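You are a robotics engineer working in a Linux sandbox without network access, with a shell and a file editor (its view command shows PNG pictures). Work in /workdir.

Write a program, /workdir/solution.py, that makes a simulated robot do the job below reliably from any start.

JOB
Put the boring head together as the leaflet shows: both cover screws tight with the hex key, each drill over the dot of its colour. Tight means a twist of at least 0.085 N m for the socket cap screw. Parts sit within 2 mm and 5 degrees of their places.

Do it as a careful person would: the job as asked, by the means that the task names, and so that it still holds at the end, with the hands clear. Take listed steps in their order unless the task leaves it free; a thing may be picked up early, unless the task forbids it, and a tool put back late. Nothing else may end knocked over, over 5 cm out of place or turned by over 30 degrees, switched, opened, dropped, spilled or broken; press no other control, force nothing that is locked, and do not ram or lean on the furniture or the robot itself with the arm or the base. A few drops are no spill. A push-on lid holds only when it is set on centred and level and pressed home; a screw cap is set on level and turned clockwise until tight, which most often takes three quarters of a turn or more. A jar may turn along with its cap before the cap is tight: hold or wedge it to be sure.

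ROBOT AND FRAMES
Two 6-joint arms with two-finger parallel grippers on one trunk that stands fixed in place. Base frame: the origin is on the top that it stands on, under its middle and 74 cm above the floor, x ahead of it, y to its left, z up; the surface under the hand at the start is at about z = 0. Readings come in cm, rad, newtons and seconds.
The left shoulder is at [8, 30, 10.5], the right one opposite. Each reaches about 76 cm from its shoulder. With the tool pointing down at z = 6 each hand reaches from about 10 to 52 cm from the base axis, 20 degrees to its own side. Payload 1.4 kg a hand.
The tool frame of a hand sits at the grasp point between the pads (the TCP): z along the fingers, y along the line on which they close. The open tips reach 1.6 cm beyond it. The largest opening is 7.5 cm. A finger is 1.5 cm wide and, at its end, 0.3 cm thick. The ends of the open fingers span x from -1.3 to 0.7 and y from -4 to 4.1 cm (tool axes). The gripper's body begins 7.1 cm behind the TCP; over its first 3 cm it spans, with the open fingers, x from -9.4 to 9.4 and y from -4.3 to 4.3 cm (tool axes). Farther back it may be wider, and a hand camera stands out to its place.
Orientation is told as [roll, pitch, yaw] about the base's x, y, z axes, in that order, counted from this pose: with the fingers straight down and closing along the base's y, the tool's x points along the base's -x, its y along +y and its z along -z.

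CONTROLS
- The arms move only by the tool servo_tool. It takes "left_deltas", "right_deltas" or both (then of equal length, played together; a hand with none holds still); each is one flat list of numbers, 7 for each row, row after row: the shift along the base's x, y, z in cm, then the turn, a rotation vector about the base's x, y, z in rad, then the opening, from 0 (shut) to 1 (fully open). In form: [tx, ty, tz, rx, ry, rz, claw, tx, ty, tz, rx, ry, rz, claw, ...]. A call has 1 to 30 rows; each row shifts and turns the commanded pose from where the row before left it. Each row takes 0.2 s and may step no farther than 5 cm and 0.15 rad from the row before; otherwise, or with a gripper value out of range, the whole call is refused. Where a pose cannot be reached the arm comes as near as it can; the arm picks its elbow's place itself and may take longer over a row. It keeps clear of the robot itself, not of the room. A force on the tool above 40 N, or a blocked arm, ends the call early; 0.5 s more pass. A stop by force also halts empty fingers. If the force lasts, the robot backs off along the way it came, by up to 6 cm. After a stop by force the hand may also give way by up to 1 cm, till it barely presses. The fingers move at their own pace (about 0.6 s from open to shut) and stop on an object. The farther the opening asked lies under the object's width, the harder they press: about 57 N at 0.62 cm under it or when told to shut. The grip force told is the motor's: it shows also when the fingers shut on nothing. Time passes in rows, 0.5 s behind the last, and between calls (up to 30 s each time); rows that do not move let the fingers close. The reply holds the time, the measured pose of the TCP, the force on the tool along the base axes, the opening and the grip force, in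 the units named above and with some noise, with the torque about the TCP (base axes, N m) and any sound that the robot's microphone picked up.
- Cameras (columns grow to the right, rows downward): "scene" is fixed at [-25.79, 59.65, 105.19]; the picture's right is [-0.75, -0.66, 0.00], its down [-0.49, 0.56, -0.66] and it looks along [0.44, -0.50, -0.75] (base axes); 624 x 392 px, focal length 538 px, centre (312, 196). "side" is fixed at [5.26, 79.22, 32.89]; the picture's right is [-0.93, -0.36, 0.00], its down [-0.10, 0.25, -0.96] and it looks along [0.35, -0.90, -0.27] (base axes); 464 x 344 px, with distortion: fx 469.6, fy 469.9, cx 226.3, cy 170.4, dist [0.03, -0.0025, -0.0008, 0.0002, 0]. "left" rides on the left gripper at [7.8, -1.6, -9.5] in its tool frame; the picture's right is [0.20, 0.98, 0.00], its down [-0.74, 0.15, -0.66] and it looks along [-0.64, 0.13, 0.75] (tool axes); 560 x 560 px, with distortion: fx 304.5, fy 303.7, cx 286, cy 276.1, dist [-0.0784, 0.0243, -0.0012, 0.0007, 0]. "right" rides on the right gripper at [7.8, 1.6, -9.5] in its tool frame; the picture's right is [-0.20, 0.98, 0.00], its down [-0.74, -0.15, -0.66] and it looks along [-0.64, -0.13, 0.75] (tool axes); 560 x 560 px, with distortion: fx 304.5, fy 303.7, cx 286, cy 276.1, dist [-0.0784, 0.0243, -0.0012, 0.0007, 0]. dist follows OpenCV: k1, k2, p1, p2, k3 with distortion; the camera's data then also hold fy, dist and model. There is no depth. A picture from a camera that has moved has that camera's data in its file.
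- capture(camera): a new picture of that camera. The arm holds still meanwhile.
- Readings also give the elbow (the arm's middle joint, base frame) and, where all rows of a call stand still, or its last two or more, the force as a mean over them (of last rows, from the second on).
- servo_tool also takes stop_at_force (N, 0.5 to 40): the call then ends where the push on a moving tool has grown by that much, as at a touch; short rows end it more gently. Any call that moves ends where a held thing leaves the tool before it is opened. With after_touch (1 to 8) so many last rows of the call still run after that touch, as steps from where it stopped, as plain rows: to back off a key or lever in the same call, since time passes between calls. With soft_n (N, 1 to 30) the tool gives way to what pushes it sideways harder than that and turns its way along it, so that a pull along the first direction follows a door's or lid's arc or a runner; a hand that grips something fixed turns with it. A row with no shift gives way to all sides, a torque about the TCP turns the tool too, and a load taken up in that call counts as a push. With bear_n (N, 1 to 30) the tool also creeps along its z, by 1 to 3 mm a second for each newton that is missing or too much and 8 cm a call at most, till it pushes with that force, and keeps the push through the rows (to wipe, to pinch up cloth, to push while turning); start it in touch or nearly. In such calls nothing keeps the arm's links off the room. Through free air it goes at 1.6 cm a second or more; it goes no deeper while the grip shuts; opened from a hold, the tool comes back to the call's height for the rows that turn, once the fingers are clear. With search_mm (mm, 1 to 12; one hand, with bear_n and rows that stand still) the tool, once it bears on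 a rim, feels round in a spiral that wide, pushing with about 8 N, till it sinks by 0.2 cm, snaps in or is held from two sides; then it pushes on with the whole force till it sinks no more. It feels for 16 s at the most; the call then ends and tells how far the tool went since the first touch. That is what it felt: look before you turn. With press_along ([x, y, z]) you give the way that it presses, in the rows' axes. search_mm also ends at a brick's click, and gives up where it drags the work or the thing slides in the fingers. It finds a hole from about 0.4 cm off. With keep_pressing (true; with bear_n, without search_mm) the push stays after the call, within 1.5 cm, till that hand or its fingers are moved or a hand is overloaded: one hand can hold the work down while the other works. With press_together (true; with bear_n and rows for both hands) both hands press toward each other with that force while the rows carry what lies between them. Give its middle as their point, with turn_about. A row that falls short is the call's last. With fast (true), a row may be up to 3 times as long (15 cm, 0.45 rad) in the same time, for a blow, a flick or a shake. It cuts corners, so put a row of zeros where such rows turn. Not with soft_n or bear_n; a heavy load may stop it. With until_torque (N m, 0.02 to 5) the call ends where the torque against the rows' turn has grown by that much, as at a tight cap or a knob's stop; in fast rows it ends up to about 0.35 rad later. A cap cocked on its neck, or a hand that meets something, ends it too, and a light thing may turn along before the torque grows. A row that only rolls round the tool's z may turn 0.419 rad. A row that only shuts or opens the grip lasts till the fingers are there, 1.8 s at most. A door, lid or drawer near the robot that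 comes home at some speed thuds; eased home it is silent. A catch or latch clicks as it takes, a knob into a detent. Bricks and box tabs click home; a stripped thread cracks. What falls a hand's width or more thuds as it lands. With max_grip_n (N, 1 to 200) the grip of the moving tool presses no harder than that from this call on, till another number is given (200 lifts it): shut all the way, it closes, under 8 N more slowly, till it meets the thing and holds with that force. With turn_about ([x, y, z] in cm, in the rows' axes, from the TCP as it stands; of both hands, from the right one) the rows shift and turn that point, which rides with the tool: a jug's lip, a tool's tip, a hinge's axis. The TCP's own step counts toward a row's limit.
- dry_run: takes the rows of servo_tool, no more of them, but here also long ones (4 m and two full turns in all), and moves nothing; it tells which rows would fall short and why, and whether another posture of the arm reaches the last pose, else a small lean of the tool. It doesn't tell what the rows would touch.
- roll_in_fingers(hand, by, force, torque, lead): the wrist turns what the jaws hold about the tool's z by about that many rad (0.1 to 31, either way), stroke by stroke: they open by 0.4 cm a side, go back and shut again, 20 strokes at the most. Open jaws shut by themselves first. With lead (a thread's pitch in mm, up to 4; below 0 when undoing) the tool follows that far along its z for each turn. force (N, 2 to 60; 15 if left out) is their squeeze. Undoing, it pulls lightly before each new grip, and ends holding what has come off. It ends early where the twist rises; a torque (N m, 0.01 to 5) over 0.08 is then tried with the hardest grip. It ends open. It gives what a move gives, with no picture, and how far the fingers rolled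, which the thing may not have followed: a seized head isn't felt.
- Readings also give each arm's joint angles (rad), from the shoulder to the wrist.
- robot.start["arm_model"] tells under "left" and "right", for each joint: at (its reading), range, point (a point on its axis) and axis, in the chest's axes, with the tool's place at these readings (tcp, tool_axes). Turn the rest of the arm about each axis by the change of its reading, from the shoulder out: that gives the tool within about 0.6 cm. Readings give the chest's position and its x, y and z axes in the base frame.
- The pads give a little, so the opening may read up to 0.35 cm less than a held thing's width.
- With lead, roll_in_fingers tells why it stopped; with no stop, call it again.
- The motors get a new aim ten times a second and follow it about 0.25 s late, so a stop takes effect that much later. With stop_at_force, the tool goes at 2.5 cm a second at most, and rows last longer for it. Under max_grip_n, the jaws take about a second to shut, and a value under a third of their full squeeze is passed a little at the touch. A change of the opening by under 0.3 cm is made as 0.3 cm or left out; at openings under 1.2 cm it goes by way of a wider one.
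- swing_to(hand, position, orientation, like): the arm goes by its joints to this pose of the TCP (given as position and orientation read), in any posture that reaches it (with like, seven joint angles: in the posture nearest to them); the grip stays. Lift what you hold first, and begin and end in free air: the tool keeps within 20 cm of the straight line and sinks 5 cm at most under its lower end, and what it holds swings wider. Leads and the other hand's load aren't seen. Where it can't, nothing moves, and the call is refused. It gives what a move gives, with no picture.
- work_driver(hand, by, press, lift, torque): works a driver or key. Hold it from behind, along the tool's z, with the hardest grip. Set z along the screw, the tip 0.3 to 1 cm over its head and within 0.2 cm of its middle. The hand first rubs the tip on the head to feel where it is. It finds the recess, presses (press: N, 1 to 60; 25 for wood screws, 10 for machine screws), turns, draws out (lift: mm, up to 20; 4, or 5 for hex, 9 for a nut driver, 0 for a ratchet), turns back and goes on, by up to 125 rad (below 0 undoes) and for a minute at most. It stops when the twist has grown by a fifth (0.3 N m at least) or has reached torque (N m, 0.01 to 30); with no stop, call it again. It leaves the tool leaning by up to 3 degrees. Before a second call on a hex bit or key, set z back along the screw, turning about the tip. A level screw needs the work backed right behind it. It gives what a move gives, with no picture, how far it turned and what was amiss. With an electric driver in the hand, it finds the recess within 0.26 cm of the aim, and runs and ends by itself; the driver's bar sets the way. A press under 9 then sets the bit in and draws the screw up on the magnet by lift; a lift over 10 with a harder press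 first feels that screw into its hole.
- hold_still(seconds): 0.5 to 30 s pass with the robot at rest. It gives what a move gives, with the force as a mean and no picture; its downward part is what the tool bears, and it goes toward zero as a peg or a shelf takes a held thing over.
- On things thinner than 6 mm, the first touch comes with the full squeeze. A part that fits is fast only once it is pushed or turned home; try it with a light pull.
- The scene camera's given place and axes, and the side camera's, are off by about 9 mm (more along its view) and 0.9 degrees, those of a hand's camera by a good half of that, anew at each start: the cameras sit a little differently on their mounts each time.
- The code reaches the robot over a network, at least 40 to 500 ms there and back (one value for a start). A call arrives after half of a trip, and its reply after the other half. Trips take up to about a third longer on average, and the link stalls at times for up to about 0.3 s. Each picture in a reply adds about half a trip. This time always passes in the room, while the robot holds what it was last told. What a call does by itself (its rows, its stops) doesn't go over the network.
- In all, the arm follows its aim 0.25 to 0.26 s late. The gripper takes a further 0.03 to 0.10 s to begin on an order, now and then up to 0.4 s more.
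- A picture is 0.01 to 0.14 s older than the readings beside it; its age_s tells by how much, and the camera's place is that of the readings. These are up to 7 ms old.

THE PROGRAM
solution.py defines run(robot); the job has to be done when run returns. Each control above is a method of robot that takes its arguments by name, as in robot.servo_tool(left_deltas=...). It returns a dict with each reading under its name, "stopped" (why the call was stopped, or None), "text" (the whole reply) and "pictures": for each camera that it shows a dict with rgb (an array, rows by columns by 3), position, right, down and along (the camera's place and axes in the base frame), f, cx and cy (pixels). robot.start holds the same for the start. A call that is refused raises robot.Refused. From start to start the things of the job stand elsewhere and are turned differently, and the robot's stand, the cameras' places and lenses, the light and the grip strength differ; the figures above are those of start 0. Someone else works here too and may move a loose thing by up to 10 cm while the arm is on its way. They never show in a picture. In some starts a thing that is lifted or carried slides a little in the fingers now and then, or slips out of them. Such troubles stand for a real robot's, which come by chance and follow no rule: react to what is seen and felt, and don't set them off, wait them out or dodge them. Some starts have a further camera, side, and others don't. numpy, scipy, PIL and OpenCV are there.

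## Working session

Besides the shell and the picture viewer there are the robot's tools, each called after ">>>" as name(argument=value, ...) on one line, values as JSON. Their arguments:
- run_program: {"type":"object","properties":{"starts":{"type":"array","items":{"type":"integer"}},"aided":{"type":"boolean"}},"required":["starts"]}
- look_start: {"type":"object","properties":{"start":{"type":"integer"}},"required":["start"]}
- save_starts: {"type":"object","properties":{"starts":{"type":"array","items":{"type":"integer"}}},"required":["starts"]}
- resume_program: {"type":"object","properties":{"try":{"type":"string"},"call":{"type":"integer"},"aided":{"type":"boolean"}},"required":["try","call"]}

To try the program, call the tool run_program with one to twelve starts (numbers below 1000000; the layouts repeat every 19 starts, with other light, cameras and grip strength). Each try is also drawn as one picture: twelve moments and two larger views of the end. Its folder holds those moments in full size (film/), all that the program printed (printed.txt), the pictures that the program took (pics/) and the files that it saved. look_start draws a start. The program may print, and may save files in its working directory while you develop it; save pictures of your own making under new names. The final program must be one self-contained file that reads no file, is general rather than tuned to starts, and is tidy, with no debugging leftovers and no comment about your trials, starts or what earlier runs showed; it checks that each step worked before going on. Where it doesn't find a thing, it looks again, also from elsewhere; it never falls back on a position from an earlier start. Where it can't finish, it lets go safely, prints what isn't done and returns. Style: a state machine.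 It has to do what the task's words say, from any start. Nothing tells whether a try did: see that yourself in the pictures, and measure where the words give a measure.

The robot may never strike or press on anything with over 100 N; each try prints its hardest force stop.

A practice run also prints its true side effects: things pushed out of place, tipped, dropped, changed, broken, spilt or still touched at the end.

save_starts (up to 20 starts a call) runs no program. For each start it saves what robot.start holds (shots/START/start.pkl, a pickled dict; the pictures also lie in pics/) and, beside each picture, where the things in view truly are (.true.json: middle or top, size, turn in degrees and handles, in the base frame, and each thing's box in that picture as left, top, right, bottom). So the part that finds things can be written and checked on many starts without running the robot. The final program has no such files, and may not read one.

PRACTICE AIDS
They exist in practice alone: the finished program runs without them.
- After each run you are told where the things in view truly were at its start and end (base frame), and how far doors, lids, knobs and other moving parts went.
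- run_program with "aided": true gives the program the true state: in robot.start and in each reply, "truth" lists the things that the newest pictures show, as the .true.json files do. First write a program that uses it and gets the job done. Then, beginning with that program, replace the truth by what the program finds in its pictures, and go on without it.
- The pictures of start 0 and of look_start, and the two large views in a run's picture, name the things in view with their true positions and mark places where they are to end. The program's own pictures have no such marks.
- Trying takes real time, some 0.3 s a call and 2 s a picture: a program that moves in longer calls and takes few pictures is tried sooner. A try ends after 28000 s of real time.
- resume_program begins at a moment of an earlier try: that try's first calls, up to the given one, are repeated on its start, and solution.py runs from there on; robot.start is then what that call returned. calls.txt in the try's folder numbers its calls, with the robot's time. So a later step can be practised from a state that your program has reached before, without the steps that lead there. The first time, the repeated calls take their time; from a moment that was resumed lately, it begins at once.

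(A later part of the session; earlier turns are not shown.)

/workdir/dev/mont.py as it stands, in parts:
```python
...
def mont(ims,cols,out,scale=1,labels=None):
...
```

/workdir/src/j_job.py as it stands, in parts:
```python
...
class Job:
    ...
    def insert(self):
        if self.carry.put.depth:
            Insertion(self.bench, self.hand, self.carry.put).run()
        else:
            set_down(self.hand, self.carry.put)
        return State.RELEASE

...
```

```bash
cd /workdir; cat src/d_things.py
```

```text
# ---------------------------------------------------------------------------
# The kit, in its own frame: the origin is on the table under the middle of the housing as it is laid out
# ---------------------------------------------------------------------------

MAT_X, MAT_Y, MAT_TOP = (-15.97, 15.89), (-41.4, 38.44), 0.9
POCKET_FLOOR, BODY_TOP, COVER_THICKNESS = 3.14, 4.1, 0.8
BUSHINGS = [8.0 - 3.2 * k for k in range(6)]
SCREW_HOLES = [11.2, -11.2]
PIN_HOLE = -14.4
DOTS = np.array([(-2.9, y, 2.8) for y in BUSHINGS])
SPINDLE_RACK = [(x, y) for x in (-4.6, 2.0) for y in (18.6, 24.8, 31.0)]
DRILL_RACK = [(x, y) for x in (-3.0, 2.0) for y in (-23.0, -27.4, -31.8)]
SCREW_BLOCK = [(-10.0, 1.0), (-10.0, 5.5)]
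PIN_BLOCK, KEY_BLOCK = (-10.0, -6.5), (10.5, -27.0)
COVER_STRIPS = shift(10.8, 0.0, 1.8)


def board_shape():
    """The table with the mat, and the racks and blocks that are fixed on it."""
    def block(at, half_x, half_y, top):
        return box((at[0] - half_x, at[0] + half_x), (at[1] - half_y, at[1] + half_y), (MAT_TOP, top), WOOD)

    solids = [
        box((-50, 40), (-70, 70), (-4, 0), WOOD),
        box(MAT_X, MAT_Y, (0, MAT_TOP), WOOD), box(MAT_X, MAT_Y, (MAT_TOP, MAT_TOP + 0.02), MAT),
        block((-1.3, 24.8), 5.1, 8.0, 2.1), block((-0.5, -27.4), 3.8, 5.7, 2.5), block(KEY_BLOCK, 1.6, 1.6, 3.9),
        block(PIN_BLOCK, 1.3, 1.3, 2.3), block((-10.0, 3.25), 1.3, 3.55, 2.1), disc(0.45, (*PIN_BLOCK, 2.3), HOLE),
        block((10.77, 6.4), 3.16, 0.39, 1.78), block((10.77, -6.4), 3.16, 0.39, 1.78)]
    solids += [disc(0.53, (*at, 2.1), HOLE) for at in SPINDLE_RACK] + [disc(0.33, (*at, 2.1), HOLE) for at in SCREW_BLOCK]
    return Shape(solids)


def housing_shape():
    solids = [
        box((-3.76, 3.76), (-16.17, 13.13), (MAT_TOP, 1.4), GREEN), box((-1.58, 1.58), (-15.78, -12.6), (1.4, BODY_TOP), GREEN),
        box((-2.9, 2.9), (-12.6, 12.6), (1.4, POCKET_FLOOR), STEEL), box((-2.902, -2.9), (-10.03, 10.03), (1.87, 3.73), WHITE),
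        disc(0.41, (0, PIN_HOLE, BODY_TOP), HOLE)]
    for side in (-1, 1):
        solids += [box(sorted((1.9 * side, 2.9 * side)), (-12.6, 12.6), (POCKET_FLOOR, BODY_TOP), STEEL),
                   box((-1.9, 1.9), sorted((9.9 * side, 12.6 * side)), (POCKET_FLOOR, BODY_TOP), STEEL)]
    for y, dot in zip(BUSHINGS, DOTS):
        solids += [disc(0.75, (0, y, POCKET_FLOOR), BRASS), disc(0.48, (0, y, POCKET_FLOOR), HOLE, layer=2),
                   disc(0.69, dot, DOT, ry(math.pi / 2), layer=2)]
    return Shape(solids + [disc(0.29, (0, y, BODY_TOP), HOLE) for y in SCREW_HOLES])


def kit_shape(head, pose):
    return Shape(BOARD.solids + head.placed(pose))


BOARD, HOUSING = board_shape(), housing_shape()
LEAFLET = Shape([box((0, 0.4), (-24, 22), (0, 34), UNKNOWN)]).placed(shift(17.6) @ ry(0.45))
ROBOT_FEET = (Shape([rod(5.5, 0, 70, FINGER)]).solids
              + [solid for y in (-30, 30) for solid in Shape([rod(5.0, 0, 14, FINGER), box((-4, 4), (-10.5, 10.5), (0, 0.6), FINGER)]).placed(shift(6, y))])


LEANS = np.radians(np.arange(-105, 106, 7.5))


@dataclass(eq=False)
class Grip:
    """A way to take a part between the fingers."""
    height: float       # where along its axis they take it
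    width: float        # its width there
    pads: tuple         # the points between the fingers, as x and z of the tool, that may meet this place
    turns: tuple = (np.eye(4),)     # how the part may be turned, with the fingers closing along y
    leans: tuple = tuple(LEANS)     # how the tool may lean about that line
    spare: float = 1.2  # how much wider than the part the fingers open
    cost: float = 0.0

    @property
    def holds(self):
        """The poses that the part may have in the tool frame."""
        return np.array([shift(x, 0, z) @ DOWN @ ry(lean) @ turn @ shift(z=-self.height)
                         for lean in self.leans for x, z in self.pads for turn in self.turns])

    @property
    def opening(self):
        return min(self.width + self.spare, FULL_OPENING)


@dataclass(eq=False)
class Place:
    """A pose for a part, and how deep it then sits in a hole. A place in the housing counts from that."""
    offset: np.ndarray
    depth: float = 0.0
    housing: "Housing" = None

    @property
    def pose(self):
        return self.housing.pose @ self.offset if self.housing else self.offset

    def moved_to(self, pose):
        return replace(self, offset=self.offset @ inv(self.pose) @ pose)


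@dataclass(eq=False)
class Kind:
    """A kind of part. Its frame has the origin at the middle of its foot and z up its axis, as it stands in its place."""
    name: str
    count: int
    shape: Shape
    colour: int         # the material by which it is spotted
    seats: list         # where it belongs in the housing
    sockets: list       # where the racks hold it
    tilts: tuple        # the tilts of its axis at which it can rest on a flat top, the likeliest first
    stopover_tilts: tuple
    grips: list
    lift: float = 3.6   # how far straight up from a place the hand begins and ends
    is_round: bool = True

    def __post_init__(self):
        """Where there is little room, each grip can also be taken with the fingers barely open."""
        self.grips += [replace(grip, spare=0.5, cost=grip.cost + 2.5) for grip in self.grips]

    @cached_property
    def length(self):
        return float(self.shape.outline[:, 2].max())

    @property
    def middle(self):
        return UP * self.length / 2

    @cached_property
    def mark(self):
        """The middle of what shows its colour."""
        return self.shape.frames[self.shape.materials[:-1] == self.colour, :3, 3].mean(0)

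    def resting(self, tilt, heading, place, spin=0.0):
        """Its pose at rest on a top, with its middle over a place."""
        T = rz(heading) @ ry(tilt) @ rz(spin)
        middle = apply(T, self.middle)
        return shift(place[0] - middle[0], place[1] - middle[1], place[2] - apply(T, self.shape.outline)[:, 2].min()) @ T

    def spins(self, T):
        """The pose T in each of the spins about its axis in which it looks the same and may be held."""
        if not self.is_round:
            return T @ rz(np.array([0, math.pi]))
        tilt = tilt_of(T)
        level = shift_by(T[:3, 3]) @ rz(heading_of(T)) @ ry(tilt)
        return level @ rz(np.arange(0, 2 * math.pi, math.pi / 12 if math.sin(tilt) < 0.3 else math.pi))

    def aligned(self, T, like):
        """The pose T, spun about its axis to come as near to the pose like as it can while it looks the same."""
        if self.is_round:
            return shift_by(T[:3, 3]) @ turn_onto(like[:3, 2], T[:3, 2]) @ shift_by(-like[:3, 3]) @ like
        return T if T[:3, 1] @ like[:3, 1] > 0 else T @ rz(math.pi)


def holes(spots, floor, top):
    return [Place(shift(*spot, floor), top - floor) for spot in spots]


def by_its_ends(length):
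    """The grip for a part that lies along a wall."""
    turns = [rz(a) @ ry(math.pi / 2) for a in (math.pi / 2, -math.pi / 2)]
    return Grip(length / 2, length, ((0, 1.2), (0, 1.42)), turns, LEANS[8:21], spare=0.9, cost=3.0)


def drill_kind(name, colour):
    shape = Shape([rod(0.49, 0, 2.55, STEEL), rod(0.34, 2.55, 5.25, colour), rod(0.39, 5.25, 5.45, STEEL), rod(0.08, 5.45, 5.7, STEEL)])
    return Kind(name, 3, shape, colour, DRILL_SEATS, holes(DRILL_RACK, 1.2, 2.5), tilts=(0, 1.6), stopover_tilts=(0, 1.6),
                grips=[Grip(4.4, 0.8, ((0, 0.3), (0, 1.15))), Grip(1.8, 0.98, ((0, 1.15),), cost=3.0), by_its_ends(5.7)])


DRILL_SEATS = holes([(0, y) for y in BUSHINGS], 5.3, 7.3)
TIGHT_SCREW_FOOT = 3.5
KEY_PLAY = 0.22     # in a socket: it makes the key lean in a shallow one
CROSSWISE = (rz(math.pi / 2),)
HANDLE_ENDS = [rz(a) @ ry(math.pi / 2) @ shift(y=y) for a in (math.pi / 2, -math.pi / 2) for y in (-2.6, 2.6)]     # for a key that lies flat
SCREW_PADS = ((0, 1.25), (0.3, 1.35), (-0.3, 1.35))
# Held by its handle, the key has its axis through the wrist's centre, so that the arm stays put while it turns the key.
HANDLE_GRIP = Grip(8.2, 1.35, ((-1.5, -2.5),), CROSSWISE, (0.2,), spare=2.0)

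SHUT = Grip(0.0, 0.0, (), spare=0.0)

SPINDLE = Kind(
    "spindle", 6, Shape([rod(0.49, 0, 1.08, STEEL), rod(1.66, 1.08, 1.84, BRASS), rod(0.79, 1.84, 5.17, STEEL), disc(0.49, (0, 0, 5.17), HOLE)]),
    BRASS, holes([(0, y) for y in BUSHINGS[::-1]], 2.08, POCKET_FLOOR), holes(SPINDLE_RACK, 1.1, 2.1),
    tilts=(0, 0.78, 1.78), stopover_tilts=(0, 0.78, 1.78),
    grips=[Grip(3.9, 1.57, ((0, 0.3), (0, 0.9))), Grip(1.46, 3.3, ((0, 1.1),), cost=3.0), by_its_ends(5.17)])
COVER = Kind(
    "cover", 1, Shape([box((-2.72, 2.72), (-12.5, 12.5), (0, COVER_THICKNESS), STEEL)]
                      + [disc(0.81, (0, y, COVER_THICKNESS), HOLE) for y in BUSHINGS] + [disc(0.3, (0, y, COVER_THICKNESS), HOLE) for y in SCREW_HOLES]),
    STEEL, [Place(shift(z=BODY_TOP), 3.15)], [Place(COVER_STRIPS)],
    tilts=(0,), stopover_tilts=(), grips=[Grip(0.45, 5.44, ((0, 1.25), (0.3, 1.25)), CROSSWISE, spare=2.0)], lift=4.0, is_round=False)
SCREW = Kind(
    "screw", 2, Shape([rod(0.275, 0.04, 1.4, BLACK), rod(0.47, 1.4, 1.97, BLACK)]),
    BLACK, holes([(0, y) for y in SCREW_HOLES[::-1]], 4.0, BODY_TOP + COVER_THICKNESS), holes(SCREW_BLOCK, 0.9, 2.1),
    tilts=(1.4, 0.7, math.pi), stopover_tilts=(1.4,),
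    grips=[Grip(1.7, 1.0, SCREW_PADS), Grip(0.65, 0.55, ((0, 1.3), (0, 1.42)), leans=LEANS[2::3], cost=3.0), by_its_ends(2.0)])
KEY = Kind(
    "key", 1, Shape([rod(0.28, 0.07, 7.4, STEEL)] + Shape(rounded_box((0.8, 3.6, 0.8), 0.3, YELLOW)).placed(shift(z=8.2))),
    YELLOW, [], holes([KEY_BLOCK], 1.1, 3.9) + holes(SCREW_BLOCK, 1.2, 2.1),
    tilts=(1.5,), stopover_tilts=(1.15,), lift=5.8, is_round=False,
    grips=[HANDLE_GRIP, Grip(8.2, 1.35, ((0, 0.6),), CROSSWISE, spare=2.0, cost=3.0), Grip(8.2, 1.35, ((0, 1.3),), HANDLE_ENDS, spare=3.0, cost=3.0)])
RED_DRILL, BLACK_DRILL = drill_kind("red drill", RED), drill_kind("black drill", BLACK)
PIN = Kind(
    "index pin", 1, Shape([rod(0.375, 0, 1.83, BRASS), rod(0.68, 1.83, 3.45, BRASS), rod(0.22, 3.45, 4.9, BRASS)]),
    BRASS, holes([(0, PIN_HOLE)], 2.27, BODY_TOP), holes([PIN_BLOCK], 0.9, 2.3),
    tilts=(0, 1.42, 1.85), stopover_tilts=(0, 1.42),
    grips=[Grip(2.75, 1.36, ((0, 0.9), (0, 1.1))), Grip(4.3, 0.5, ((0, 1.1),), cost=2.0), by_its_ends(4.9)])
KINDS = (SPINDLE, COVER, SCREW, KEY, RED_DRILL, BLACK_DRILL, PIN)


class Housing:
    """The body of the head. It stands loose on the mat, and its seats go with it when it slides."""

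    def __init__(self):
        self.pose = np.eye(4)
        own = {seat: replace(seat, housing=self) for kind in KINDS for seat in kind.seats}
        self.seats = {kind: [own[seat] for seat in kind.seats] for kind in KINDS}

    @property
    def solids(self):
        return HOUSING.placed(self.pose)

    def slides(self, pivot):
        """The twists about a pivot by which a push may slide it, as columns."""
        return np.array([(0.3, 0, 0, 0, 0, 0), (0, 0.3, 0, 0, 0, 0), 0.02 * np.r_[np.cross(UP, pivot - self.pose[:3, 3]), UP]]).T


@dataclass(eq=False)
class Part:
    kind: Kind
    pose: np.ndarray
    seen_from: float = math.inf     # the distance from which its pose was measured
    seat: Place = None      # where it sits in the housing, once it does
    doubts: int = 0         # how many pictures in a row have not shown it there
    tight: bool = False

    @property
    def solids(self):
        return self.kind.shape.placed(self.pose)

    @property
    def middle(self):
        return apply(self.pose, self.kind.middle)

    def update(self, pose, seen_from, housing):
        """Takes over a measured pose, and notes whether that is one of its seats."""
        self.pose, self.seen_from, self.doubts, self.seat = pose, seen_from, 0, None
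        for seat in housing.seats[self.kind]:
            gaps = apply(pose, self.kind.shape.outline) - apply(self.kind.aligned(seat.pose, pose), self.kind.shape.outline)
            if seen_from < 30 and norm(gaps[:, :2]).mean() < 0.2 and -0.7 < gaps[:, 2].max() < 0.16:
                self.seat = seat


# ---------------------------------------------------------------------------
# The gripper, in the tool frame; a finger's y counts outward from its inner face
# ---------------------------------------------------------------------------

FULL_OPENING = 7.5
# Cross-sections of a finger from its tip to its root: z, x of its front and back edges, x of its ridge, and its thickness there.
FINGER_SECTIONS = ((1.6, 0.55, -0.48, 0.6, 0.26), (0.2, 0.7, -1.75, 0.6, 0.5), (-1.96, 0.95, -3.7, 0.6, 1.1),
                   (-3.6, 1.15, -6.0, 0.6, 1.85), (-5.3, 1.3, -10.5, 0.6, 3.0))
FINGER_OUTLINE = np.array([(-3.7, 0.13, -1.96), (-1.75, 0, 0.2), (-0.48, 0, 1.58), (0.53, 0.01, 1.6),
                           (0.61, 0.26, 1.6), (0.61, 0.75, -1.13), (0.61, 1.6, -3.18)])
FINGER_OUTLINE_POINTS = (20, 20, 10, 4, 30, 30)
FINGER_CORNERS = np.array([[(front, 0, z), (ridge, thick, z), (back, 0.15 + thick * 0.25, z), (back, 0, z)]
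                           for z, front, back, ridge, thick in FINGER_SECTIONS])
WRIST_BALLS = np.array([(3.5, 0, 0, 4.0), (7.0, 0, 0, 4.0), (0, 0, 7.4, 5.0), (0, 0, 0, 4.5)])


def both_fingers(points, width):
    points = points + (0, width / 2, 0)
    return np.array([points, points * (1, -1, 1)])


def finger_skin():
    """Points on a finger's surface, closer together toward its tip, each with the berth that it should be given."""
    rows = []
    for lower, upper, spacing in zip(FINGER_CORNERS, FINGER_CORNERS[1:], (0.45, 0.7, 1.0, 1.3)):
        for ring in np.linspace(lower, upper, math.ceil((lower[0, 2] - upper[0, 2]) / spacing), endpoint=False):
            for a, b in zip(ring, np.roll(ring, -1, 0)):
                rows.extend(np.linspace(a, b, math.ceil(norm(b - a) / spacing), endpoint=False))
    points = np.array(rows)
    return points, np.interp(-points[:, 2], (-1.6, 0, 5), (0, 0.08, 0.5))


FINGER_SKIN, FINGER_BERTH = finger_skin()


def gripper_balls(width, mount):
    """Balls, as rows of x, y, z and radius, that cover the fingers, the gripper's body and its camera."""
    fingers = np.c_[both_fingers(FINGER_SKIN, width).reshape(-1, 3), np.tile(FINGER_BERTH, 2)]
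    rail = [(x, y, -6.6, 1.7) for x in np.linspace(-10, 0.3, 6) for y in np.linspace(-1, 1, 6) * max(4.3, width / 2 + 2)]
    motor = [(-4.4, 0, z, 3.8) for z in (-10, -13)]
    camera = [(*point, 2.1) for point in np.linspace((0, 0, -9.5), mount[:3, 3] + (0.7, 0, -0.8), 5)]
    return np.vstack([fingers, rail, motor, camera])


def hide_behind_gripper(picture, width):
    """Shortens the sight of a picture, whose pose is in the tool frame, where the gripper is in the way."""
    rows, cols = picture.sight.shape
    rays = picture.rays(np.moveaxis(np.mgrid[0.5:rows:2, 0.5:cols:2][::-1], 0, -1)).astype(np.float32)
    sight = np.full(rays.shape[:2], FAR, np.float32)
    pieces = [both_fingers(FINGER_CORNERS[k:k + 2].reshape(-1, 3), width) for k in range(len(FINGER_CORNERS) - 1)]
    body = np.array([(x, y, z) for x in (-11, 1.4) for y in (-8, 8) for z in (-8, -5.0)])
    for corners in [finger for pair in pieces for finger in pair] + [body]:
        pixels = picture.project(corners) / 2
        (u0, v0), (u1, v1) = pixels.min(0).clip(0).astype(int), pixels.max(0).clip(0, FAR).astype(int) + 2
        planes = ConvexHull(corners).equations
        toward = rays[v0:v1, u0:u1] @ planes[:, :3].T + 1e-9
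        meets = -(planes[:, :3] @ picture.eye + planes[:, 3]) / toward
        enter, leave = np.where(toward < 0, meets, 0).max(-1), np.where(toward > 0, meets, FAR).min(-1)
        sight[v0:v1, u0:u1] = np.minimum(sight[v0:v1, u0:u1], np.where(enter < leave, enter, FAR))
    sight = cv2.resize(cv2.erode(sight, np.ones((3, 3))), (cols, rows), interpolation=cv2.INTER_NEAREST)
    picture.sight = np.minimum(picture.sight, sight)


class FingerOutline:
    """The edges of the two fingers that the hand's own camera sees against the background."""

    def __init__(self, width):
        steps = np.concatenate([k + (np.arange(n) + 0.5) / n for k, n in enumerate(FINGER_OUTLINE_POINTS)])
        k = steps.astype(int)
        tangents = FINGER_OUTLINE[k + 1] - FINGER_OUTLINE[k]
        self.points = both_fingers(FINGER_OUTLINE[k] + tangents * (steps - k)[:, None], width).reshape(-1, 3)
        self.tangents = np.vstack([tangents, tangents * (-1, 1, -1)])

    def visible_edges(self, picture, T, others):
        world = apply(T, self.points)
        along = picture.project(world + 0.01 * self.tangents @ T[:3, :3].T) - picture.project(world)
        return self.points, unit(along) @ QUARTER_TURN, np.array([[BACKGROUND], [FINGER]]).repeat(len(world), 1)
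```

```bash
cd /workdir; cat src/g_bench.py
```

```text
# ---------------------------------------------------------------------------
# The bench: what is known of the things on it, kept up to date from every picture
# ---------------------------------------------------------------------------

SEARCH_X, SEARCH_Y = (-28.0, 24.0), (-54.0, 52.0)
PARKED = {"left": np.array([1.15, -0.1, 1.75, 1.1, 0.0, 0.0]), "right": np.array([-1.15, -0.1, 1.75, 1.1, 0.0, 0.0])}
LOOKOUTS = ((13, 17, 0.0), (20, 20, 0.25), (29, 19, 0.35), (27, 15, 0.0), (38, 15, 0.25), (46, 15, 0.45))   # reach, height and lean of the tool


def is_searched(places):
    """Whether places lie on the part of the table around the mat, and not behind the leaflet."""
    x, y = places[..., 0], places[..., 1]
    return (x > SEARCH_X[0]) & (x < np.where(abs(y) < 24, 17, SEARCH_X[1])) & (y > SEARCH_Y[0]) & (y < SEARCH_Y[1])


def locate_kit(data):
    """The kit's frame in the base frame, from a picture of a fixed camera, or None."""
    picture, kit, cell, materials = Picture(data), kit_shape(HOUSING, np.eye(4)), 0.5, (MAT, WOOD, GREEN)
    ground = np.moveaxis(np.mgrid[-25:100:cell, -90:90:cell, 1.5:2], 0, -1)[:, :, 0]
    pixels = picture.project(ground)
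    seen = np.dstack([(picture.rate(pixels, m) > 0.3) & picture.shows(pixels, 0) for m in materials]).astype(np.float32)
    plan = np.moveaxis(np.mgrid[-24:24:cell, -50:50:cell, -999:-998], 0, -1)[:, :, 0]
    expected = kit.materials[kit.cast(1000 * UP, unit(plan.reshape(-1, 3)))[1]].reshape(plan.shape[:2])
    template = np.dstack([np.where(expected == m, 3.0 if m == GREEN else 1.0, -0.7) for m in materials]).astype(np.float32)
    middle, best = (plan.shape[1] / 2, plan.shape[0] / 2), (-math.inf, None)
    for yaw in np.arange(-0.45, 0.46, 0.05):
        turned = cv2.warpAffine(template, cv2.getRotationMatrix2D(middle, math.degrees(yaw), 1), plan.shape[1::-1])
        _, score, _, (col, row) = cv2.minMaxLoc(cv2.matchTemplate(seen, turned, cv2.TM_CCORR))
        best = max(best, (score, shift(*(ground[row, col] - plan[0, 0])[:2]) @ rz(yaw)), key=lambda pair: pair[0])
    T = best[1]
    fit = fit_edges(kit, T, spreads((1, 1, 0.6), (0.01, 0.01, 0.03)), T[:3, 3], picture, COVER.shape.placed(T @ COVER_STRIPS), (5, 3, 2, 1))
    return shift(*fit.pose[:2, 3]) @ rz(yaw_of(fit.pose)) if fit.support > 0.3 else None


def leaning(socket, axis):
    """The pose of the key as it stands loosely in a socket, along an axis."""
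    return socket.pose @ shift(z=socket.depth / 2) @ turn_onto(UP, axis) @ shift(z=-socket.depth / 2)


def at_rest(kind, T, spread, housing):
    """The poses of rest that a part near the pose T may be in, the nearest first, and the twists about its middle by which it may differ from them."""
    tilt, heading, middle = tilt_of(T), heading_of(T), apply(T, kind.middle)
    for seat in housing.seats[kind]:
        gap = difference(T, kind.aligned(seat.pose, T))
        if norm(gap[:2]) < 0.4 and -0.8 < gap[2] < seat.depth - 0.2 and norm(gap[3:]) < 0.15:
            return [shift(z=gap[2]) @ kind.aligned(seat.pose, T)], spreads((0.05, 0.05, 0.2), 0.015)
    for socket in kind.sockets:
        if kind is KEY and tilt < 0.45 and norm(socket.pose[:3, 3] - T[:3, 3]) < 1.0:
            freedom = spreads(0.02, (0.05, 0.05, 0.15))
            freedom[:3] += np.cross(freedom[3:].T, kind.middle - UP * socket.depth / 2).T
            axes = [T[:3, 2], UP, *(rz(np.arange(0, 2 * math.pi, math.pi / 4)) @ ry(KEY_PLAY / socket.depth))[:, :3, 2]]
            return [leaning(socket, axis) @ rz(yaw_of(turn_onto(T[:3, 2], UP) @ T)) for axis in axes], freedom
        if kind.is_round and tilt < 0.2 and norm(apply(socket.pose, kind.middle) - middle) < 0.45:
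            return [socket.pose], spreads((0.08, 0.08, 0.03), 0.025)
    for level in (0, MAT_TOP):
        rest = kind.resting(min(kind.tilts, key=lambda t: abs(t - tilt)), heading, (*middle[:2], level))
        if kind.is_round and angle(rest[:3, 2], T[:3, 2]) < 0.2 and abs(apply(rest, kind.middle)[2] - middle[2]) < 0.3:
            return [rest], spreads((spread, spread, 0.02), (0.01, 0.01, 0.6 * spread), rz(heading))
    return [T], spreads((spread, spread, 0.15), (0.02, 0.02, 0.08) if kind is COVER else (0.1, 0.12, 0.2), rz(heading))


def fit_resting(kind, T, spread, housing, picture, others, sigmas):
    (guesses, freedom), fits = at_rest(kind, T, spread, housing), []
    for guess in guesses:
        fits.append(fit_edges(kind.shape, guess, freedom, apply(guess, kind.middle), picture, others, sigmas))
        if fits[0].support > 0.75 or fits[0].count < 12:
            break
    return max(fits, key=lambda fit: fit.found * fit.support)


class Spotter:
    """Finds parts in a picture where the known things don't explain its colours."""

    def __init__(self, picture, housing, fixtures, parts):
        self.picture, self.housing, self.known = picture, housing, fixtures + parts
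        self.tops = Shape([solid for solid in self.known if not solid[0] and solid[3] != UNKNOWN])
        backdrop = picture.likelihood[[MAT, WOOD, WHITE]].max(0) + 0.03
        self.evidence = {m: np.log((picture.likelihood[m] + 0.03) / backdrop).clip(-0.4 if m in (STEEL, HOLE) else -1.5, 1.5)
                         for m in (BRASS, RED, BLACK, YELLOW, STEEL, HOLE)}
        self.free = np.ones(picture.sight.shape, np.uint8)
        for solid in fixtures:
            if solid[3] == WOOD and solid[2].max() < BACKDROP_SIZE:
                self.paint(Shape([solid]).outline, 0)
                self.paint(Shape([solid]).outline * (1, 1, 0) + UP * (solid[1][2, 3] + solid[2][2]), 1, 0)
        self.cover_up([solid for solid in self.known if solid[3] not in (MAT, WOOD, UNKNOWN)])
        self.free[picture.sight < FAR] = 0

    def paint(self, points, value, rim=4):
        points = points[apply(inv(self.picture.pose), points)[:, 2] > 1]
        if len(points):
            hull = cv2.convexHull(np.rint(self.picture.project(points)).astype(np.int32))
            cv2.fillConvexPoly(self.free, hull, value)
            cv2.polylines(self.free, [hull], True, 0, max(rim, 1))

    def cover_up(self, solids):
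        for solid in solids:
            self.paint(Shape([solid]).outline, 0)

    def blobs(self, mask, least, most):
        """The middles and masks of the unexplained patches on the bench whose area is within limits, the largest first."""
        mask = cv2.morphologyEx(mask.astype(np.uint8) * self.free, cv2.MORPH_CLOSE, np.ones((3, 3)))
        _, labels, stats, centres = cv2.connectedComponentsWithStats(mask)
        places = self.picture.on_plane(centres[1:], 3.5)
        distances = norm(places - self.picture.eye)
        areas = stats[1:, cv2.CC_STAT_AREA] * (distances / self.picture.f) ** 2
        good = (areas > least) & (areas < most) & (distances < 55) & is_searched(places)
        return [(centres[k + 1], labels == k + 1) for k in np.argsort(-areas * good)[:12] if good[k]]

    def resting(self, kind, pixel):
        """The poses on a top in which a part would show its colour at a pixel."""
        for tilt in kind.tilts:
            upright = kind.resting(tilt, 0, (0, 0, 0))
            place = self.picture.on_plane(pixel, apply(upright, kind.mark)[2] + MAT_TOP)
            for level in set(self.tops.heights(place + 0.7 * np.vstack([np.eye(3)[:2], -np.eye(3)[:2]])).round(1)):
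                for heading in np.arange(0, 2 * math.pi, math.pi / 8) if 0 < tilt < math.pi else (0.0,):
                    mark = apply(rz(heading) @ upright, kind.mark)
                    yield shift_by(self.picture.on_plane(pixel, mark[2] + level) - mark) @ rz(heading) @ upright
        for socket in kind.sockets * (kind is KEY):
            axis = self.picture.on_plane(pixel, apply(socket.pose, kind.mark)[2]) - socket.pose[:3, 3]
            if angle(axis, UP) < 0.45:
                for T in (socket.pose, leaning(socket, axis)):
                    yield from T @ rz(np.arange(0, math.pi, math.pi / 12))

    def propped(self, kind, pixel):
        """The same for a part that leans on something: turned any way, and as far back as there is room for it."""
        known, eye, ray = Shape(self.known), self.picture.eye, self.picture.rays([pixel])
        depths = known.cast(eye, ray)[0] - np.arange(0, 7, 0.25)
        turns = rz(np.arange(0, 2 * math.pi, math.pi / 8))[:, None] @ ry(np.arange(0.35, 3, 0.35))
        spins = rz(np.array([0] if kind.is_round else [0, math.pi / 2]))[:, None, None]
        poses = shift_by(eye + depths[:, None] * ray) @ (turns @ spins).reshape(-1, 1, 4, 4) @ shift_by(-kind.mark)
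        has_room = known.distance(apply(poses, kind.shape.skin), 0.2).min(-1) > -0.08
        return [row[free.argmax()] for row, free in zip(poses, has_room) if free.any() and depths[0] < 36]

    def rate(self, kind, T, play):
        """How much of the picture a part explains at the best of a few small shifts, and that pose.

        It is 0 unless the part shows its colour and what is around it doesn't.
        """
        picture, shape = self.picture, Shape(kind.shape.placed(T))
        pixels = picture.project(apply(T, kind.shape.outline))
        if picture.shows(pixels, FAR / 2).mean() < 0.8:
            return 0.0, T
        spacing = max(1.2, math.sqrt(np.prod(np.ptp(pixels, axis=0)) / 400))
        low, high = pixels.min(0) - 4 * spacing, pixels.max(0) + 4 * spacing
        grid = np.moveaxis(np.mgrid[low[0]:high[0]:spacing, low[1]:high[1]:spacing], 0, -1)
        materials = shape.materials[shape.cast(picture.eye, picture.rays(grid.reshape(-1, 2)))[1]].reshape(grid.shape[:2])
        inside = (materials != UNKNOWN).astype(np.uint8)
        around = grid[cv2.dilate(inside, np.ones((7, 7))) > cv2.dilate(inside, np.ones((3, 3)))]
        grid, materials = grid[inside > 0], materials[inside > 0]
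        shifts = np.mgrid[-3:4, -3:4, 0:1].reshape(3, -1).T * play / 3
        moves = picture.project(apply(T, kind.middle) + shifts) - picture.project(apply(T, kind.middle))
        votes = np.zeros((len(moves), len(grid)))
        for material in set(materials):
            where = picture.index(grid[materials == material] + moves[:, None])
            votes[:, materials == material] = self.evidence[material][where] * self.free[where]
        best, where = votes.sum(1).argmax(), picture.index(around + moves[votes.sum(1).argmax()])
        shown = votes[best, materials == kind.colour].sum() > 0.45 * (materials == kind.colour).sum()
        alone = (self.evidence[kind.colour][where] > 0.3)[self.free[where] > 0].sum() < 0.2 * self.free[where].sum()
        return shown * alone * votes[best].sum() * spacing ** 2, shift_by(shifts[best]) @ T

    def confirm(self, rated, spread):
        """The part whose edges and colours fit best, out of rows of score, pose and kind; or None."""
        best, best_merit = None, 0
        top = sorted(rated, key=lambda row: -row[0])[:4]
        for score, T, kind in top:
            if score > 0.75 * top[0][0] > 0:
                fit = fit_resting(kind, T, spread, self.housing, self.picture, self.known, (3, 1.5, 1))
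                merit = fit.support * score * (1.15 if abs(tilt_of(fit.pose) - kind.tilts[0]) < 0.3 else 1)
                has_room = spread < 0.2 or kind is KEY or Shape(self.known).distance(apply(fit.pose, kind.shape.outline), 1).min() > -0.25
                is_clear = fit.is_good and fit.count >= 20 and fit.support > (0.68 if kind.colour == BLACK else 0.58)     # shadows are black too
                if is_clear and fit.strain < 4 and has_room and is_searched(apply(fit.pose, kind.middle)) and merit > best_merit:
                    best, best_merit = Part(kind, fit.pose), merit
        return best and self.accept(best)

    def accept(self, part):
        part.update(part.pose, norm(part.middle - self.picture.eye), self.housing)
        self.known = self.known + part.solids
        self.cover_up(part.solids)
        return part

    def find_cover(self):
        """Tries the places where the cover may have been let go of, and large patches of bare metal."""
        picture, seat, fits = self.picture, self.housing.seats[COVER][0], []
        guesses = [COVER_STRIPS, seat.pose, shift(z=seat.depth) @ seat.pose]
        is_metal = picture.likelihood[[STEEL, WHITE]].max(0) > 0.1 + picture.likelihood[[MAT, WOOD]].max(0)
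        ground = picture.on_plane(np.moveaxis(np.indices(is_metal.shape)[::-1], 0, -1), 2.5)
        for _, patch in self.blobs(is_metal & is_searched(ground), 15, 250)[:3]:
            middle, sides, turn = cv2.minAreaRect(ground[patch][:, :2].astype(np.float32))
            guesses.append(shift(*middle, 1.7) @ rz(math.radians(turn + 90 * (sides[0] > sides[1]))))
        for T in guesses:
            middle = apply(T, COVER.middle)
            freedom = np.c_[spreads((1, 2.5, 0.3), (0.05, 0.25, 0.08), T), np.r_[2.5 * unit(picture.eye - middle), 0, 0, 0]]
            for start in (T, fit_colours(COVER.shape, T, freedom, middle, picture, self.known)):
                fits.append(fit_edges(COVER.shape, start, freedom / 3, middle, picture, self.known, (6, 3, 1.5, 1)))
        fits = [fit for fit in fits if fit.count > 120 and fit.support > 0.68
                and Shape(self.known).distance(apply(fit.pose, COVER.shape.outline), 1).min() > -0.4]
        return fits and self.accept(Part(COVER, max(fits, key=lambda fit: fit.found * fit.support ** 2).pose))

    def parts(self, missed):
        """The parts that show anew. For the kinds that are missed, it also tries the poses that only a fall leads to."""
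        found = [self.find_cover()] if COVER in missed else []
        found += [self.confirm([(*self.rate(kind, socket.pose, 0.15), kind)], 0.1) for kind in KINDS if kind.is_round for socket in kind.sockets
                  if norm(socket.pose[:3, 3] - self.picture.eye) < 50
                  and abs(Shape(self.known).distance(apply(socket.pose, kind.middle + UP * 0.7), 1)) > 0.5]
        for colour in (BRASS, YELLOW, RED, BLACK):
            for pixel, patch in self.blobs((self.evidence[colour] > 0.9) & (self.picture.likelihood[colour] > 0.15), 0.25, 30):
                for guesses, kinds in ((self.resting, KINDS), (self.propped, missed)):
                    if self.free[patch].mean() > 0.5:
                        found.append(self.confirm([(*self.rate(kind, T, 0.3 * kind.grips[0].width + 0.2), kind) for kind in kinds
                                                   if kind.colour == colour for T in guesses(kind, pixel)], 0.25))
        return [part for part in found if part]


class Bench:
    def __init__(self, robot, kit_in_base):
        self.hands = [Hand(robot, name, kit_in_base) for name in ("left", "right")]
        self.surroundings = LEAFLET + Shape(ROBOT_FEET).placed(inv(kit_in_base))
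        self.housing = Housing()
        self.parts = [Part(COVER, COVER_STRIPS)]
        self.midway = inv(kit_in_base)[1, 3]    # the y between the two arms
        self.redness = np.zeros(len(DOTS))
        self.surveyed = False
        self.empty_grasps = []      # where the fingers have shut on nothing
        self.sample = Picture(robot.start["pictures"]["left"])      # stands for pictures that are not taken yet
        self.sample.pose = self.hands[0].calibration.mount
        hide_behind_gripper(self.sample, FULL_OPENING)
        self.cells = np.mgrid[SEARCH_X[0]:SEARCH_X[1]:2, SEARCH_Y[0]:SEARCH_Y[1]:2].reshape(2, -1).T
        self.cells = np.c_[self.cells, Shape(BOARD.solids + HOUSING.solids + self.solids()).heights(self.cells) + 0.4]
        self.unseen = np.zeros(len(self.cells))     # how much it is worth to look at each cell
        self.suspect_everywhere()

    @property
    def fixtures(self):
        return BOARD.solids + self.housing.solids + self.surroundings

    @property
    def holder(self):
        return next((hand for hand in self.hands if hand.held), None)

    @property
    def unread_dots(self):
        return (abs(self.redness) < 1.0) | ((self.redness > 0).sum() != RED_DRILL.count)

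    def loose(self, kind):
        return [part for part in self.parts if part.kind is kind and not part.seat]

    def seated(self, seat):
        return next((part for part in self.parts if part.seat is seat), None)

    def lacks(self, kind):
        parts = self.parts + [hand.held for hand in self.hands if hand.held]
        return sum(part.kind is kind for part in parts) < kind.count

    def is_fast(self, part):
        """Whether a seated part is kept in its place by its thread or by later parts."""
        later = {SPINDLE: COVER, COVER: SCREW}.get(part.kind)
        return part.tight or (part.seat and any(other.kind is later and other.seat for other in self.parts))

    def in_the_way(self, kind, place):
        """The loose parts that lie where a part has to go down into a place."""
        points = apply(shift(z=np.linspace(0, place.depth + 1, 5)) @ place.pose, kind.shape.outline)
        return [part for part in self.parts if not part.seat and Shape(part.solids).distance(points, 1).min() < 0.15]

    def solids(self, without=()):
        return [solid for part in self.parts if part not in without for solid in part.solids]

    def room(self, without=()):
        """Everything that a hand has to keep off. Loose parts get a skin, as they tip over at a touch."""
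        solids = self.fixtures + ([] if self.surveyed else [box((-20, 17), (-45, 45), (0, 10.5), UNKNOWN)])
        for part in self.parts:
            if part not in without:
                solids += [(is_round, frame, size + (0 if part.seat else 0.25), material)
                           for is_round, frame, size, material in part.solids if size.min() > 0.02]
        return Shape(solids)

    def stopovers(self, part):
        """Places at which a part can be left for a while: free sockets, and free spots of the mat."""
        kind, others = part.kind, Shape(self.solids([part]))
        for socket in kind.sockets:
            if others.distance(socket.pose[:3, 3] + UP * 1.5, 1) > 0.9:
                for yaw in np.arange(0, math.pi, math.pi / 6) if kind is KEY else (0,):
                    yield Place(socket.pose @ rz(yaw), socket.depth)
        for spot, space in self.free_spots(part, self.midway + np.array([-16, -8, 0, 8, 16])):
            for tilt in kind.stopover_tilts * (space > (2.5 if kind.is_round else 5)):
                for heading in np.arange(0, 2 * math.pi, math.pi / 4) if tilt else (0,):
                    yield Place(kind.resting(tilt, heading, spot, math.pi / 2 * (kind is KEY)))     # on one end of its handle

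    def free_spots(self, part, ys):
        """For each y, a spot near it on the near half of the mat that has room for a part, and how much room that is."""
        spots = np.mgrid[MAT_X[0] + 3:0, MAT_Y[0] + 3:MAT_Y[1] - 3, 2:3].reshape(3, -1).T
        things = Shape([solid for solid in self.room([part]).solids if solid[2].max() < 30])
        space = things.distance(spots, 8)
        for y in ys:
            best = (np.minimum(space, 4.5 if part.kind.is_round else 8) - 0.15 * abs(spots[:, 1] - y)).argmax()
            yield (*spots[best, :2], MAT_TOP), float(space[best])

    def travel(self, hand, goal):
        """Takes a hand to joint angles by a clear way, after parking the other one."""
        for other in self.hands:
            if other is not hand:
                self.park(other)
        self.follow(hand, find_route(self.room(), hand, goal))

    def park(self, hand):
        if abs(hand.joints - PARKED[hand.name]).max() > 0.15:
            self.follow(hand, find_route(self.room(), hand, PARKED[hand.name]))

    def follow(self, hand, path):
        """The last stretch is a call of its own where it leads close to things: it starts from where the arm truly got."""
        gone = sweep(path)
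        tight = clearance(self.room(), hand, path[-1:], hand.balls())[0] < BERTH
        for leg in np.split(path[1:], [np.searchsorted(gone[1:], gone[-1] - 3.5)] if tight else []):
            if len(leg) and hand.drive(leg):
                raise Trouble(f"the {hand.name} hand met something on its way")

    def look(self, hand, is_touching=False):
        """Takes a picture and finds the camera's pose from the kit. An arm that touches something bends, so nothing is learnt from it."""
        picture, calibration = hand.capture(), hand.calibration
        expected = picture.pose = hand.pose @ calibration.mount
        covariance = calibration.uncertainty(hand.joints, hand.ways) + is_touching * spreads(0.05, 0.003) ** 2
        doubt = math.sqrt(np.trace(covariance[3:, 3:])) * picture.f
        built_in = [part for part in self.parts if self.is_fast(part) and part.kind is not SCREW]
        head = Shape(HOUSING.solids + [solid for part in built_in for solid in part.kind.shape.placed(part.seat.offset)])
        kit, others = kit_shape(head, self.housing.pose), self.surroundings + self.solids(built_in)
        if hand.held:
            others += hand.held.kind.shape.placed(hand.pose @ hand.held.pose)
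        if doubt > 6:
            T = fit_colours(kit, np.eye(4), np.linalg.cholesky(covariance), picture.eye, picture, others)
            picture.pose = inv(T) @ picture.pose

        def fit_camera(shape, hiding=()):
            return fit_edges(shape, np.eye(4), 2.5 * np.linalg.cholesky(covariance), picture.eye, picture, others + list(hiding),
                             (6, 3, 2, 1) if doubt > 2 else (2.5, 1.5, 1))

        fit = fit_camera(kit)
        if doubt <= 6 and self.surveyed:
            pose = self.find_housing(picture, head, fit_camera(BOARD, head.placed(self.housing.pose)), others)
            if abs(apply(pose, DOTS) - apply(self.housing.pose, DOTS)).max() > 0.05:
                slid = fit_camera(kit_shape(head, pose))
                if slid.support > fit.support + 0.016:
                    fit = slid
                    self.move_housing(pose)
        picture.trusted = doubt < 4 and fit.count <= 200
        if fit.support > 0.55 and fit.count > (300 if doubt > 6 else 60):
            picture.pose, picture.trusted = inv(fit.pose) @ picture.pose, True
            if not is_touching:
                calibration.learn(hand.joints, hand.ways, picture.pose, fit.covariance)
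        else:
            picture.pose = expected
        return picture

    def find_housing(self, picture, head, board, others):
        """The pose of the head, as far as it is built, given the board's fit to a picture. Where it doesn't show well, its pose as it was."""
        eye, others, guess = picture.eye, BOARD.placed(board.pose) + others, board.pose @ self.housing.pose
        slides = self.housing.slides(eye)
        freedom = np.c_[slides, np.linalg.cholesky(board.covariance)]
        fit = fit_edges(head, guess, freedom, eye, picture, others, (8, 4, 2, 1))
        if fit.is_bad and fit.count > 150:
            guess = fit_colours(head, guess, 12 * slides, eye, picture, BOARD.solids)
            fit = fit_edges(head, guess, freedom, eye, picture, BOARD.solids, (8, 4, 2, 1))
        if fit.count < 150 or fit.support < 0.6 or np.trace(fit.doubts[:3, :3]) > 0.24 ** 2:
            return self.housing.pose
        pose = twisted(inv(board.pose) @ guess, slides @ fit.amounts[:3], eye)
        return shift(*pose[:2, 3]) @ rz(yaw_of(pose))

    def move_housing(self, pose):
        for part in self.parts:
            if part.seat:
                part.pose = pose @ inv(self.housing.pose) @ part.pose
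        self.housing.pose = pose

    def take_stock(self, picture, in_hand=()):
        """Follows the parts that a picture should show, forgets those that are gone and adds new ones."""
        if not picture.trusted:
            return
        fixtures, doubted = self.fixtures + list(in_hand), {}
        for part in [part for part in self.parts if not self.is_fast(part)]:
            distance = norm(part.middle - picture.eye)
            fit = fit_resting(part.kind, part.pose, 0.4, self.housing, picture, fixtures + self.solids([part]), (4, 2, 1))
            if part.seat:
                part.doubts = part.doubts + 1 if fit.is_bad and distance < 25 else part.doubts * (not fit.is_good)
                if part.doubts >= 3:
                    part.seat, doubted[part] = None, False
            elif fit.is_good and distance < max(part.seen_from * 1.1, 20):
                part.update(fit.pose, distance, self.housing)
            elif fit.count >= 20 and not fit.is_good:
                doubted[part] = fit.is_bad and distance < 40
        sure = [solid for part in self.parts if part not in doubted for solid in part.solids]
        missed = [kind for kind in KINDS if (self.surveyed and self.lacks(kind)) or any(part.kind is kind for part in doubted)]
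        for found in Spotter(picture, self.housing, fixtures, sure).parts(missed):
            same = [part for part in doubted if part.kind.colour == found.kind.colour and norm(part.middle - found.middle) < 2.2]
            is_real = sum(norm(place - found.middle) < 0.7 for place in self.empty_grasps) < 2
            if is_real and all(doubted[part] or found.seen_from < 1.3 * part.seen_from for part in same):
                doubted.update((part, True) for part in same)
                self.parts.append(found)
        for part in [part for part, gone in doubted.items() if gone]:
            self.parts.remove(part)
            self.suspect(part.middle)
        scene = Shape(fixtures + self.solids())
        clear = self.in_sight(picture, scene, self.cells)
        framed = picture.shows(picture.project(self.cells), FAR / 2)
        self.unseen *= 1 - np.where(clear, 0.85, 0.3 * framed) * self.view_quality(picture, self.cells)
        clear = self.dots_in_sight(picture, scene)
        pixels = picture.project(apply(self.housing.pose, DOTS[clear]))
        self.redness[clear] += picture.rate(pixels, RED) - picture.rate(pixels, BLACK)

    def suspect(self, place):
        """Makes the cells around a place worth a look again, as a part has got away from there."""
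        self.unseen = np.maximum(self.unseen, 3 * np.exp(-norm(self.cells[:, :2] - place[:2]) / 7) * is_searched(self.cells))

    def suspect_everywhere(self):
        off_mat = np.maximum(abs(self.cells[:, :2] - (0, np.mean(MAT_Y))) - (MAT_X[1], np.ptp(MAT_Y) / 2), 0)
        self.unseen = np.maximum(self.unseen, np.exp(-norm(off_mat) / 4) * is_searched(self.cells) * np.where(self.cells[:, 2] > 1.5, 0.4, 1))

    @staticmethod
    def in_sight(picture, scene, points):
        distance = norm(points - picture.eye)
        return picture.shows(picture.project(points), distance) & (scene.cast(picture.eye, unit(points - picture.eye))[0] > distance - 0.1)

    def dots_in_sight(self, picture, scene):
        dots = apply(self.housing.pose, DOTS)
        return self.in_sight(picture, scene, dots) & (unit(picture.eye - dots)[:, 0] < -0.25) & (norm(picture.eye - dots) < 45)

    @staticmethod
    def view_quality(picture, points):
        toward = picture.eye - points
        return np.interp(norm(toward), (35, 55), (1, 0)) * np.interp(unit(toward)[:, 2], (0.35, 0.6), (0, 1))

    def worth_for_search(self, picture):
        return self.unseen @ (self.view_quality(picture, self.cells) * picture.shows(picture.project(self.cells), FAR / 2))

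    def worth_for_dots(self, picture):
        return (self.dots_in_sight(picture, Shape(self.solids())) & self.unread_dots).sum()

    def worth_for_check(self, picture):
        middles = np.array([part.middle for part in self.parts if not self.is_fast(part)])
        return np.interp(norm(middles - picture.eye), (23, 26), (1, 0)) @ picture.shows(picture.project(middles), FAR / 2)

    def best_lookout(self, hands, worth):
        """The hand and the joint angles of the view that is worth most, for the least travel."""
        room, views = self.room(), []
        poses = np.array([rz(azimuth) @ shift(reach, 0, height - 10.5) @ ry(-lean) @ rz(roll) @ DOWN for reach, height, lean in LOOKOUTS
                          for azimuth in np.arange(-1.2, 1.21, 0.3) for roll in (-0.7, 0, 0.7)])
        for hand in hands:
            joints = inverse(poses)
            joints = joints[(joint_margin(joints) > JOINT_RESERVE) & (clearance(room, hand, joints, hand.balls()) >= BERTH - 0.2)]
            for q, T in zip(joints, hand.calibration.tool(joints)):
                self.sample.pose, travel = T @ hand.calibration.mount, abs(q - hand.joints).max()
                views.append((worth(self.sample) * (travel > 0.2) / (3 + travel), hand, q))
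        return max(views, key=lambda view: view[0])[1:]
```

```bash
cd /workdir; ls runs/034_start92 runs/034_start92/film; wc -l runs/034_start92/calls.txt; head -5 runs/034_start92/calls.txt; ls runs/034_start92/pics | wc -l; ls runs/034_start92/pics | tail -8; cat dev/kd.py | head -40
```

```text
runs/034_start92:
calls.txt
film
film.png
pics
printed.txt
solution.py

runs/034_start92/film:
00_0s.png
01_49s.png
02_117s.png
03_188s.png
04_289s.png
05_453s.png
06_693s.png
07_853s.png
08_1053s.png
09_1299s.png
10_1686s.png
11_1991s.png
1437 runs/034_start92/calls.txt
1 1.4 s servo_tool
2 2.3 s servo_tool
3 5.4 s servo_tool
4 6.8 s servo_tool
5 6.9 s capture
684
987_right.json
987_right.png
991_right.json
991_right.png
994_right.json
994_right.png
996_right.json
996_right.png
import sys,glob,re
# compact view of the driving of screws
f=glob.glob(f'/workdir/runs/{sys.argv[1]}*/log.txt')[0]; lo=int(sys.argv[2]) if len(sys.argv)>2 else 0; hi=int(sys.argv[3]) if len(sys.argv)>3 else 1e9
on=False
for l in open(f):
    n=int(l[1:l.index(' ')])
    if 'APPROACH' in l: on=True
    if not lo<=n<=hi or not on: continue
    if 'PLAN' in l: on=False
    l=re.sub(' +',' ',l.rstrip()).replace('[ ','[')
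    m=re.match(r'(#\d+) (p\d+) \d+s turned (\w)\w+ (\[.*?\]) (t\S+) h\S+ top (\S+) c(\[.*?\]) spin (\S+) F\[(.*?)\] T\[(.*?)\]',l)
    if m: print(m[1],m[2],m[3],m[4],m[5],'top',m[6],'c',m[7],'sp',m[8],'Fz',m[9].split()[-1],'Tz',m[10].split()[-1])
    elif 'held' in l and 'PLAN' not in l:
        v=re.search(r'n\d+ slid s\S+ \[(.*?)\] \[(.*?)\]',l)
        if max(abs(float(x)) for x in v[1].split())>0.04 or max(abs(float(x)) for x in v[2].split())>0.5: print(l[:130])
    elif 'touch [' not in l and 'no kit fit' not in l: print(l[:150])
```

```bash
cd /workdir; awk '$2>880 && $2<1130' runs/034_start92/calls.txt | grep capture | tr '\n' ';'; echo; ls runs/034_start92/pics | grep png | sort -n | head -3; ls runs/034_start92/pics | grep png | sort -n | awk -F_ '$1>640 && $1<900' | tr '\n' ' '; ls dev
```

```text
683 882.2 s capture;691 897.9 s capture;700 914.3 s capture;708 929.9 s capture;716 937.5 s capture;725 946.7 s capture;735 963.7 s capture;744 980.0 s capture;753 996.3 s capture;761 1011.7 s capture;774 1024.2 s capture;776 1028.8 s capture;778 1030.4 s capture;782 1034.0 s capture;785 1038.5 s capture;788 1042.7 s capture;792 1053.2 s capture;796 1061.4 s capture;799 1066.0 s capture;802 1069.9 s capture;807 1082.3 s capture;810 1084.5 s capture;814 1087.7 s capture;817 1091.7 s capture;820 1093.8 s capture;829 1102.4 s capture;832 1106.5 s capture;835 1111.7 s capture;839 1118.3 s capture;842 1121.3 s capture;
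000_left.png
000_right.png
000_scene.png
641_right.png 656_right.png 658_right.png 661_right.png 669_right.png 679_right.png 684_left.png 686_left.png 690_left.png 694_left.png 701_left.png 703_left.png 712_left.png 721_left.png 729_left.png 737_left.png 745_left.png 755_left.png 763_left.png 771_left.png 781_left.png 791_left.png 800_left.png 809_left.png 818_left.png 831_left.png 833_left.png 835_left.png 839_left.png 842_left.png 845_left.png 850_right.png 854_left.png 857_left.png 860_left.png 865_right.png 868_right.png 872_right.png 875_right.png 878_right.png 887_right.png 890_right.png 894_right.png 898_left.png __pycache__
ba0.py
build.py
calib0.py
col.py
core.py
crop.py
dims.pkl
dims.py
dims2.py
dims3.py
dims4.py
dims5.pkl
dims5.py
dips.py
e1.py
e2.py
e3.py
e4.py
e5.py
ed.py
fake.py
fing.py
fr.py
grip0.py
harness.py
hs.py
ins.py
k.py
kd.py
kin.py
leaf.py
lg.py
mont.py
ov.py
plan0.py
rep.py
s
show.py
stats.py
stock.py
strip.py
t1.py
t2.py
t3.py
t4.py
t5.py
tr.py
trials.py
walk.py
```

```bash
cd /workdir; cat dev/mont.py; cat runs/034_start92/pics/818_left.json | head -c 600
```

```text
import sys,cv2,numpy as np
def mont(ims,cols,out,scale=1,labels=None):
    ims=[cv2.resize(i,None,fx=scale,fy=scale,interpolation=cv2.INTER_CUBIC if scale>1 else cv2.INTER_AREA) if scale!=1 else i.copy() for i in ims]
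    H=max(i.shape[0] for i in ims);W=max(i.shape[1] for i in ims)
    rows=(len(ims)+cols-1)//cols
    M=np.zeros((rows*H,cols*W,3),np.uint8)
    for k,i in enumerate(ims):
        cv2.putText(i,str(labels[k] if labels else k),(4,18),0,0.55,(0,255,255),2)
        M[k//cols*H:k//cols*H+i.shape[0],k%cols*W:k%cols*W+i.shape[1]]=i
    cv2.imwrite(out,M)
{"position": [32.44, -2.77, 19.02], "right": [-0.8526, 0.5226, 0.0057], "down": [0.3161, 0.5068, 0.8021], "along": [0.4162, 0.6856, -0.5972], "f": 304.5, "cx": 286.0, "cy": 276.1, "fy": 303.7, "dist": [-0.0784, 0.0243, -0.0012, 0.0007, 0], "model": "radial", "age_s": 0.034}
```

```bash
cd /workdir; cat > dev/pm.py <<'E'
import sys,glob,cv2,os
sys.path.insert(0,'/workdir/dev')
from mont import mont
run,lo,hi=sys.argv[1],int(sys.argv[2]),int(sys.argv[3]); sc=float(sys.argv[4]) if len(sys.argv)>4 else 0.6; cols=int(sys.argv[5]) if len(sys.argv)>5 else 4
fs=sorted([f for f in glob.glob(f'/workdir/runs/{run}/pics/*.png') if lo<=int(os.path.basename(f).split('_')[0])<=hi],key=lambda f:int(os.path.basename(f).split('_')[0]))
mont([cv2.imread(f) for f in fs],cols,'/workdir/v/m.png',sc,[os.path.basename(f)[:-4] for f in fs]); print(len(fs))
E
python dev/pm.py 034_start92 800 868 0.62 4
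```

```text
15
```

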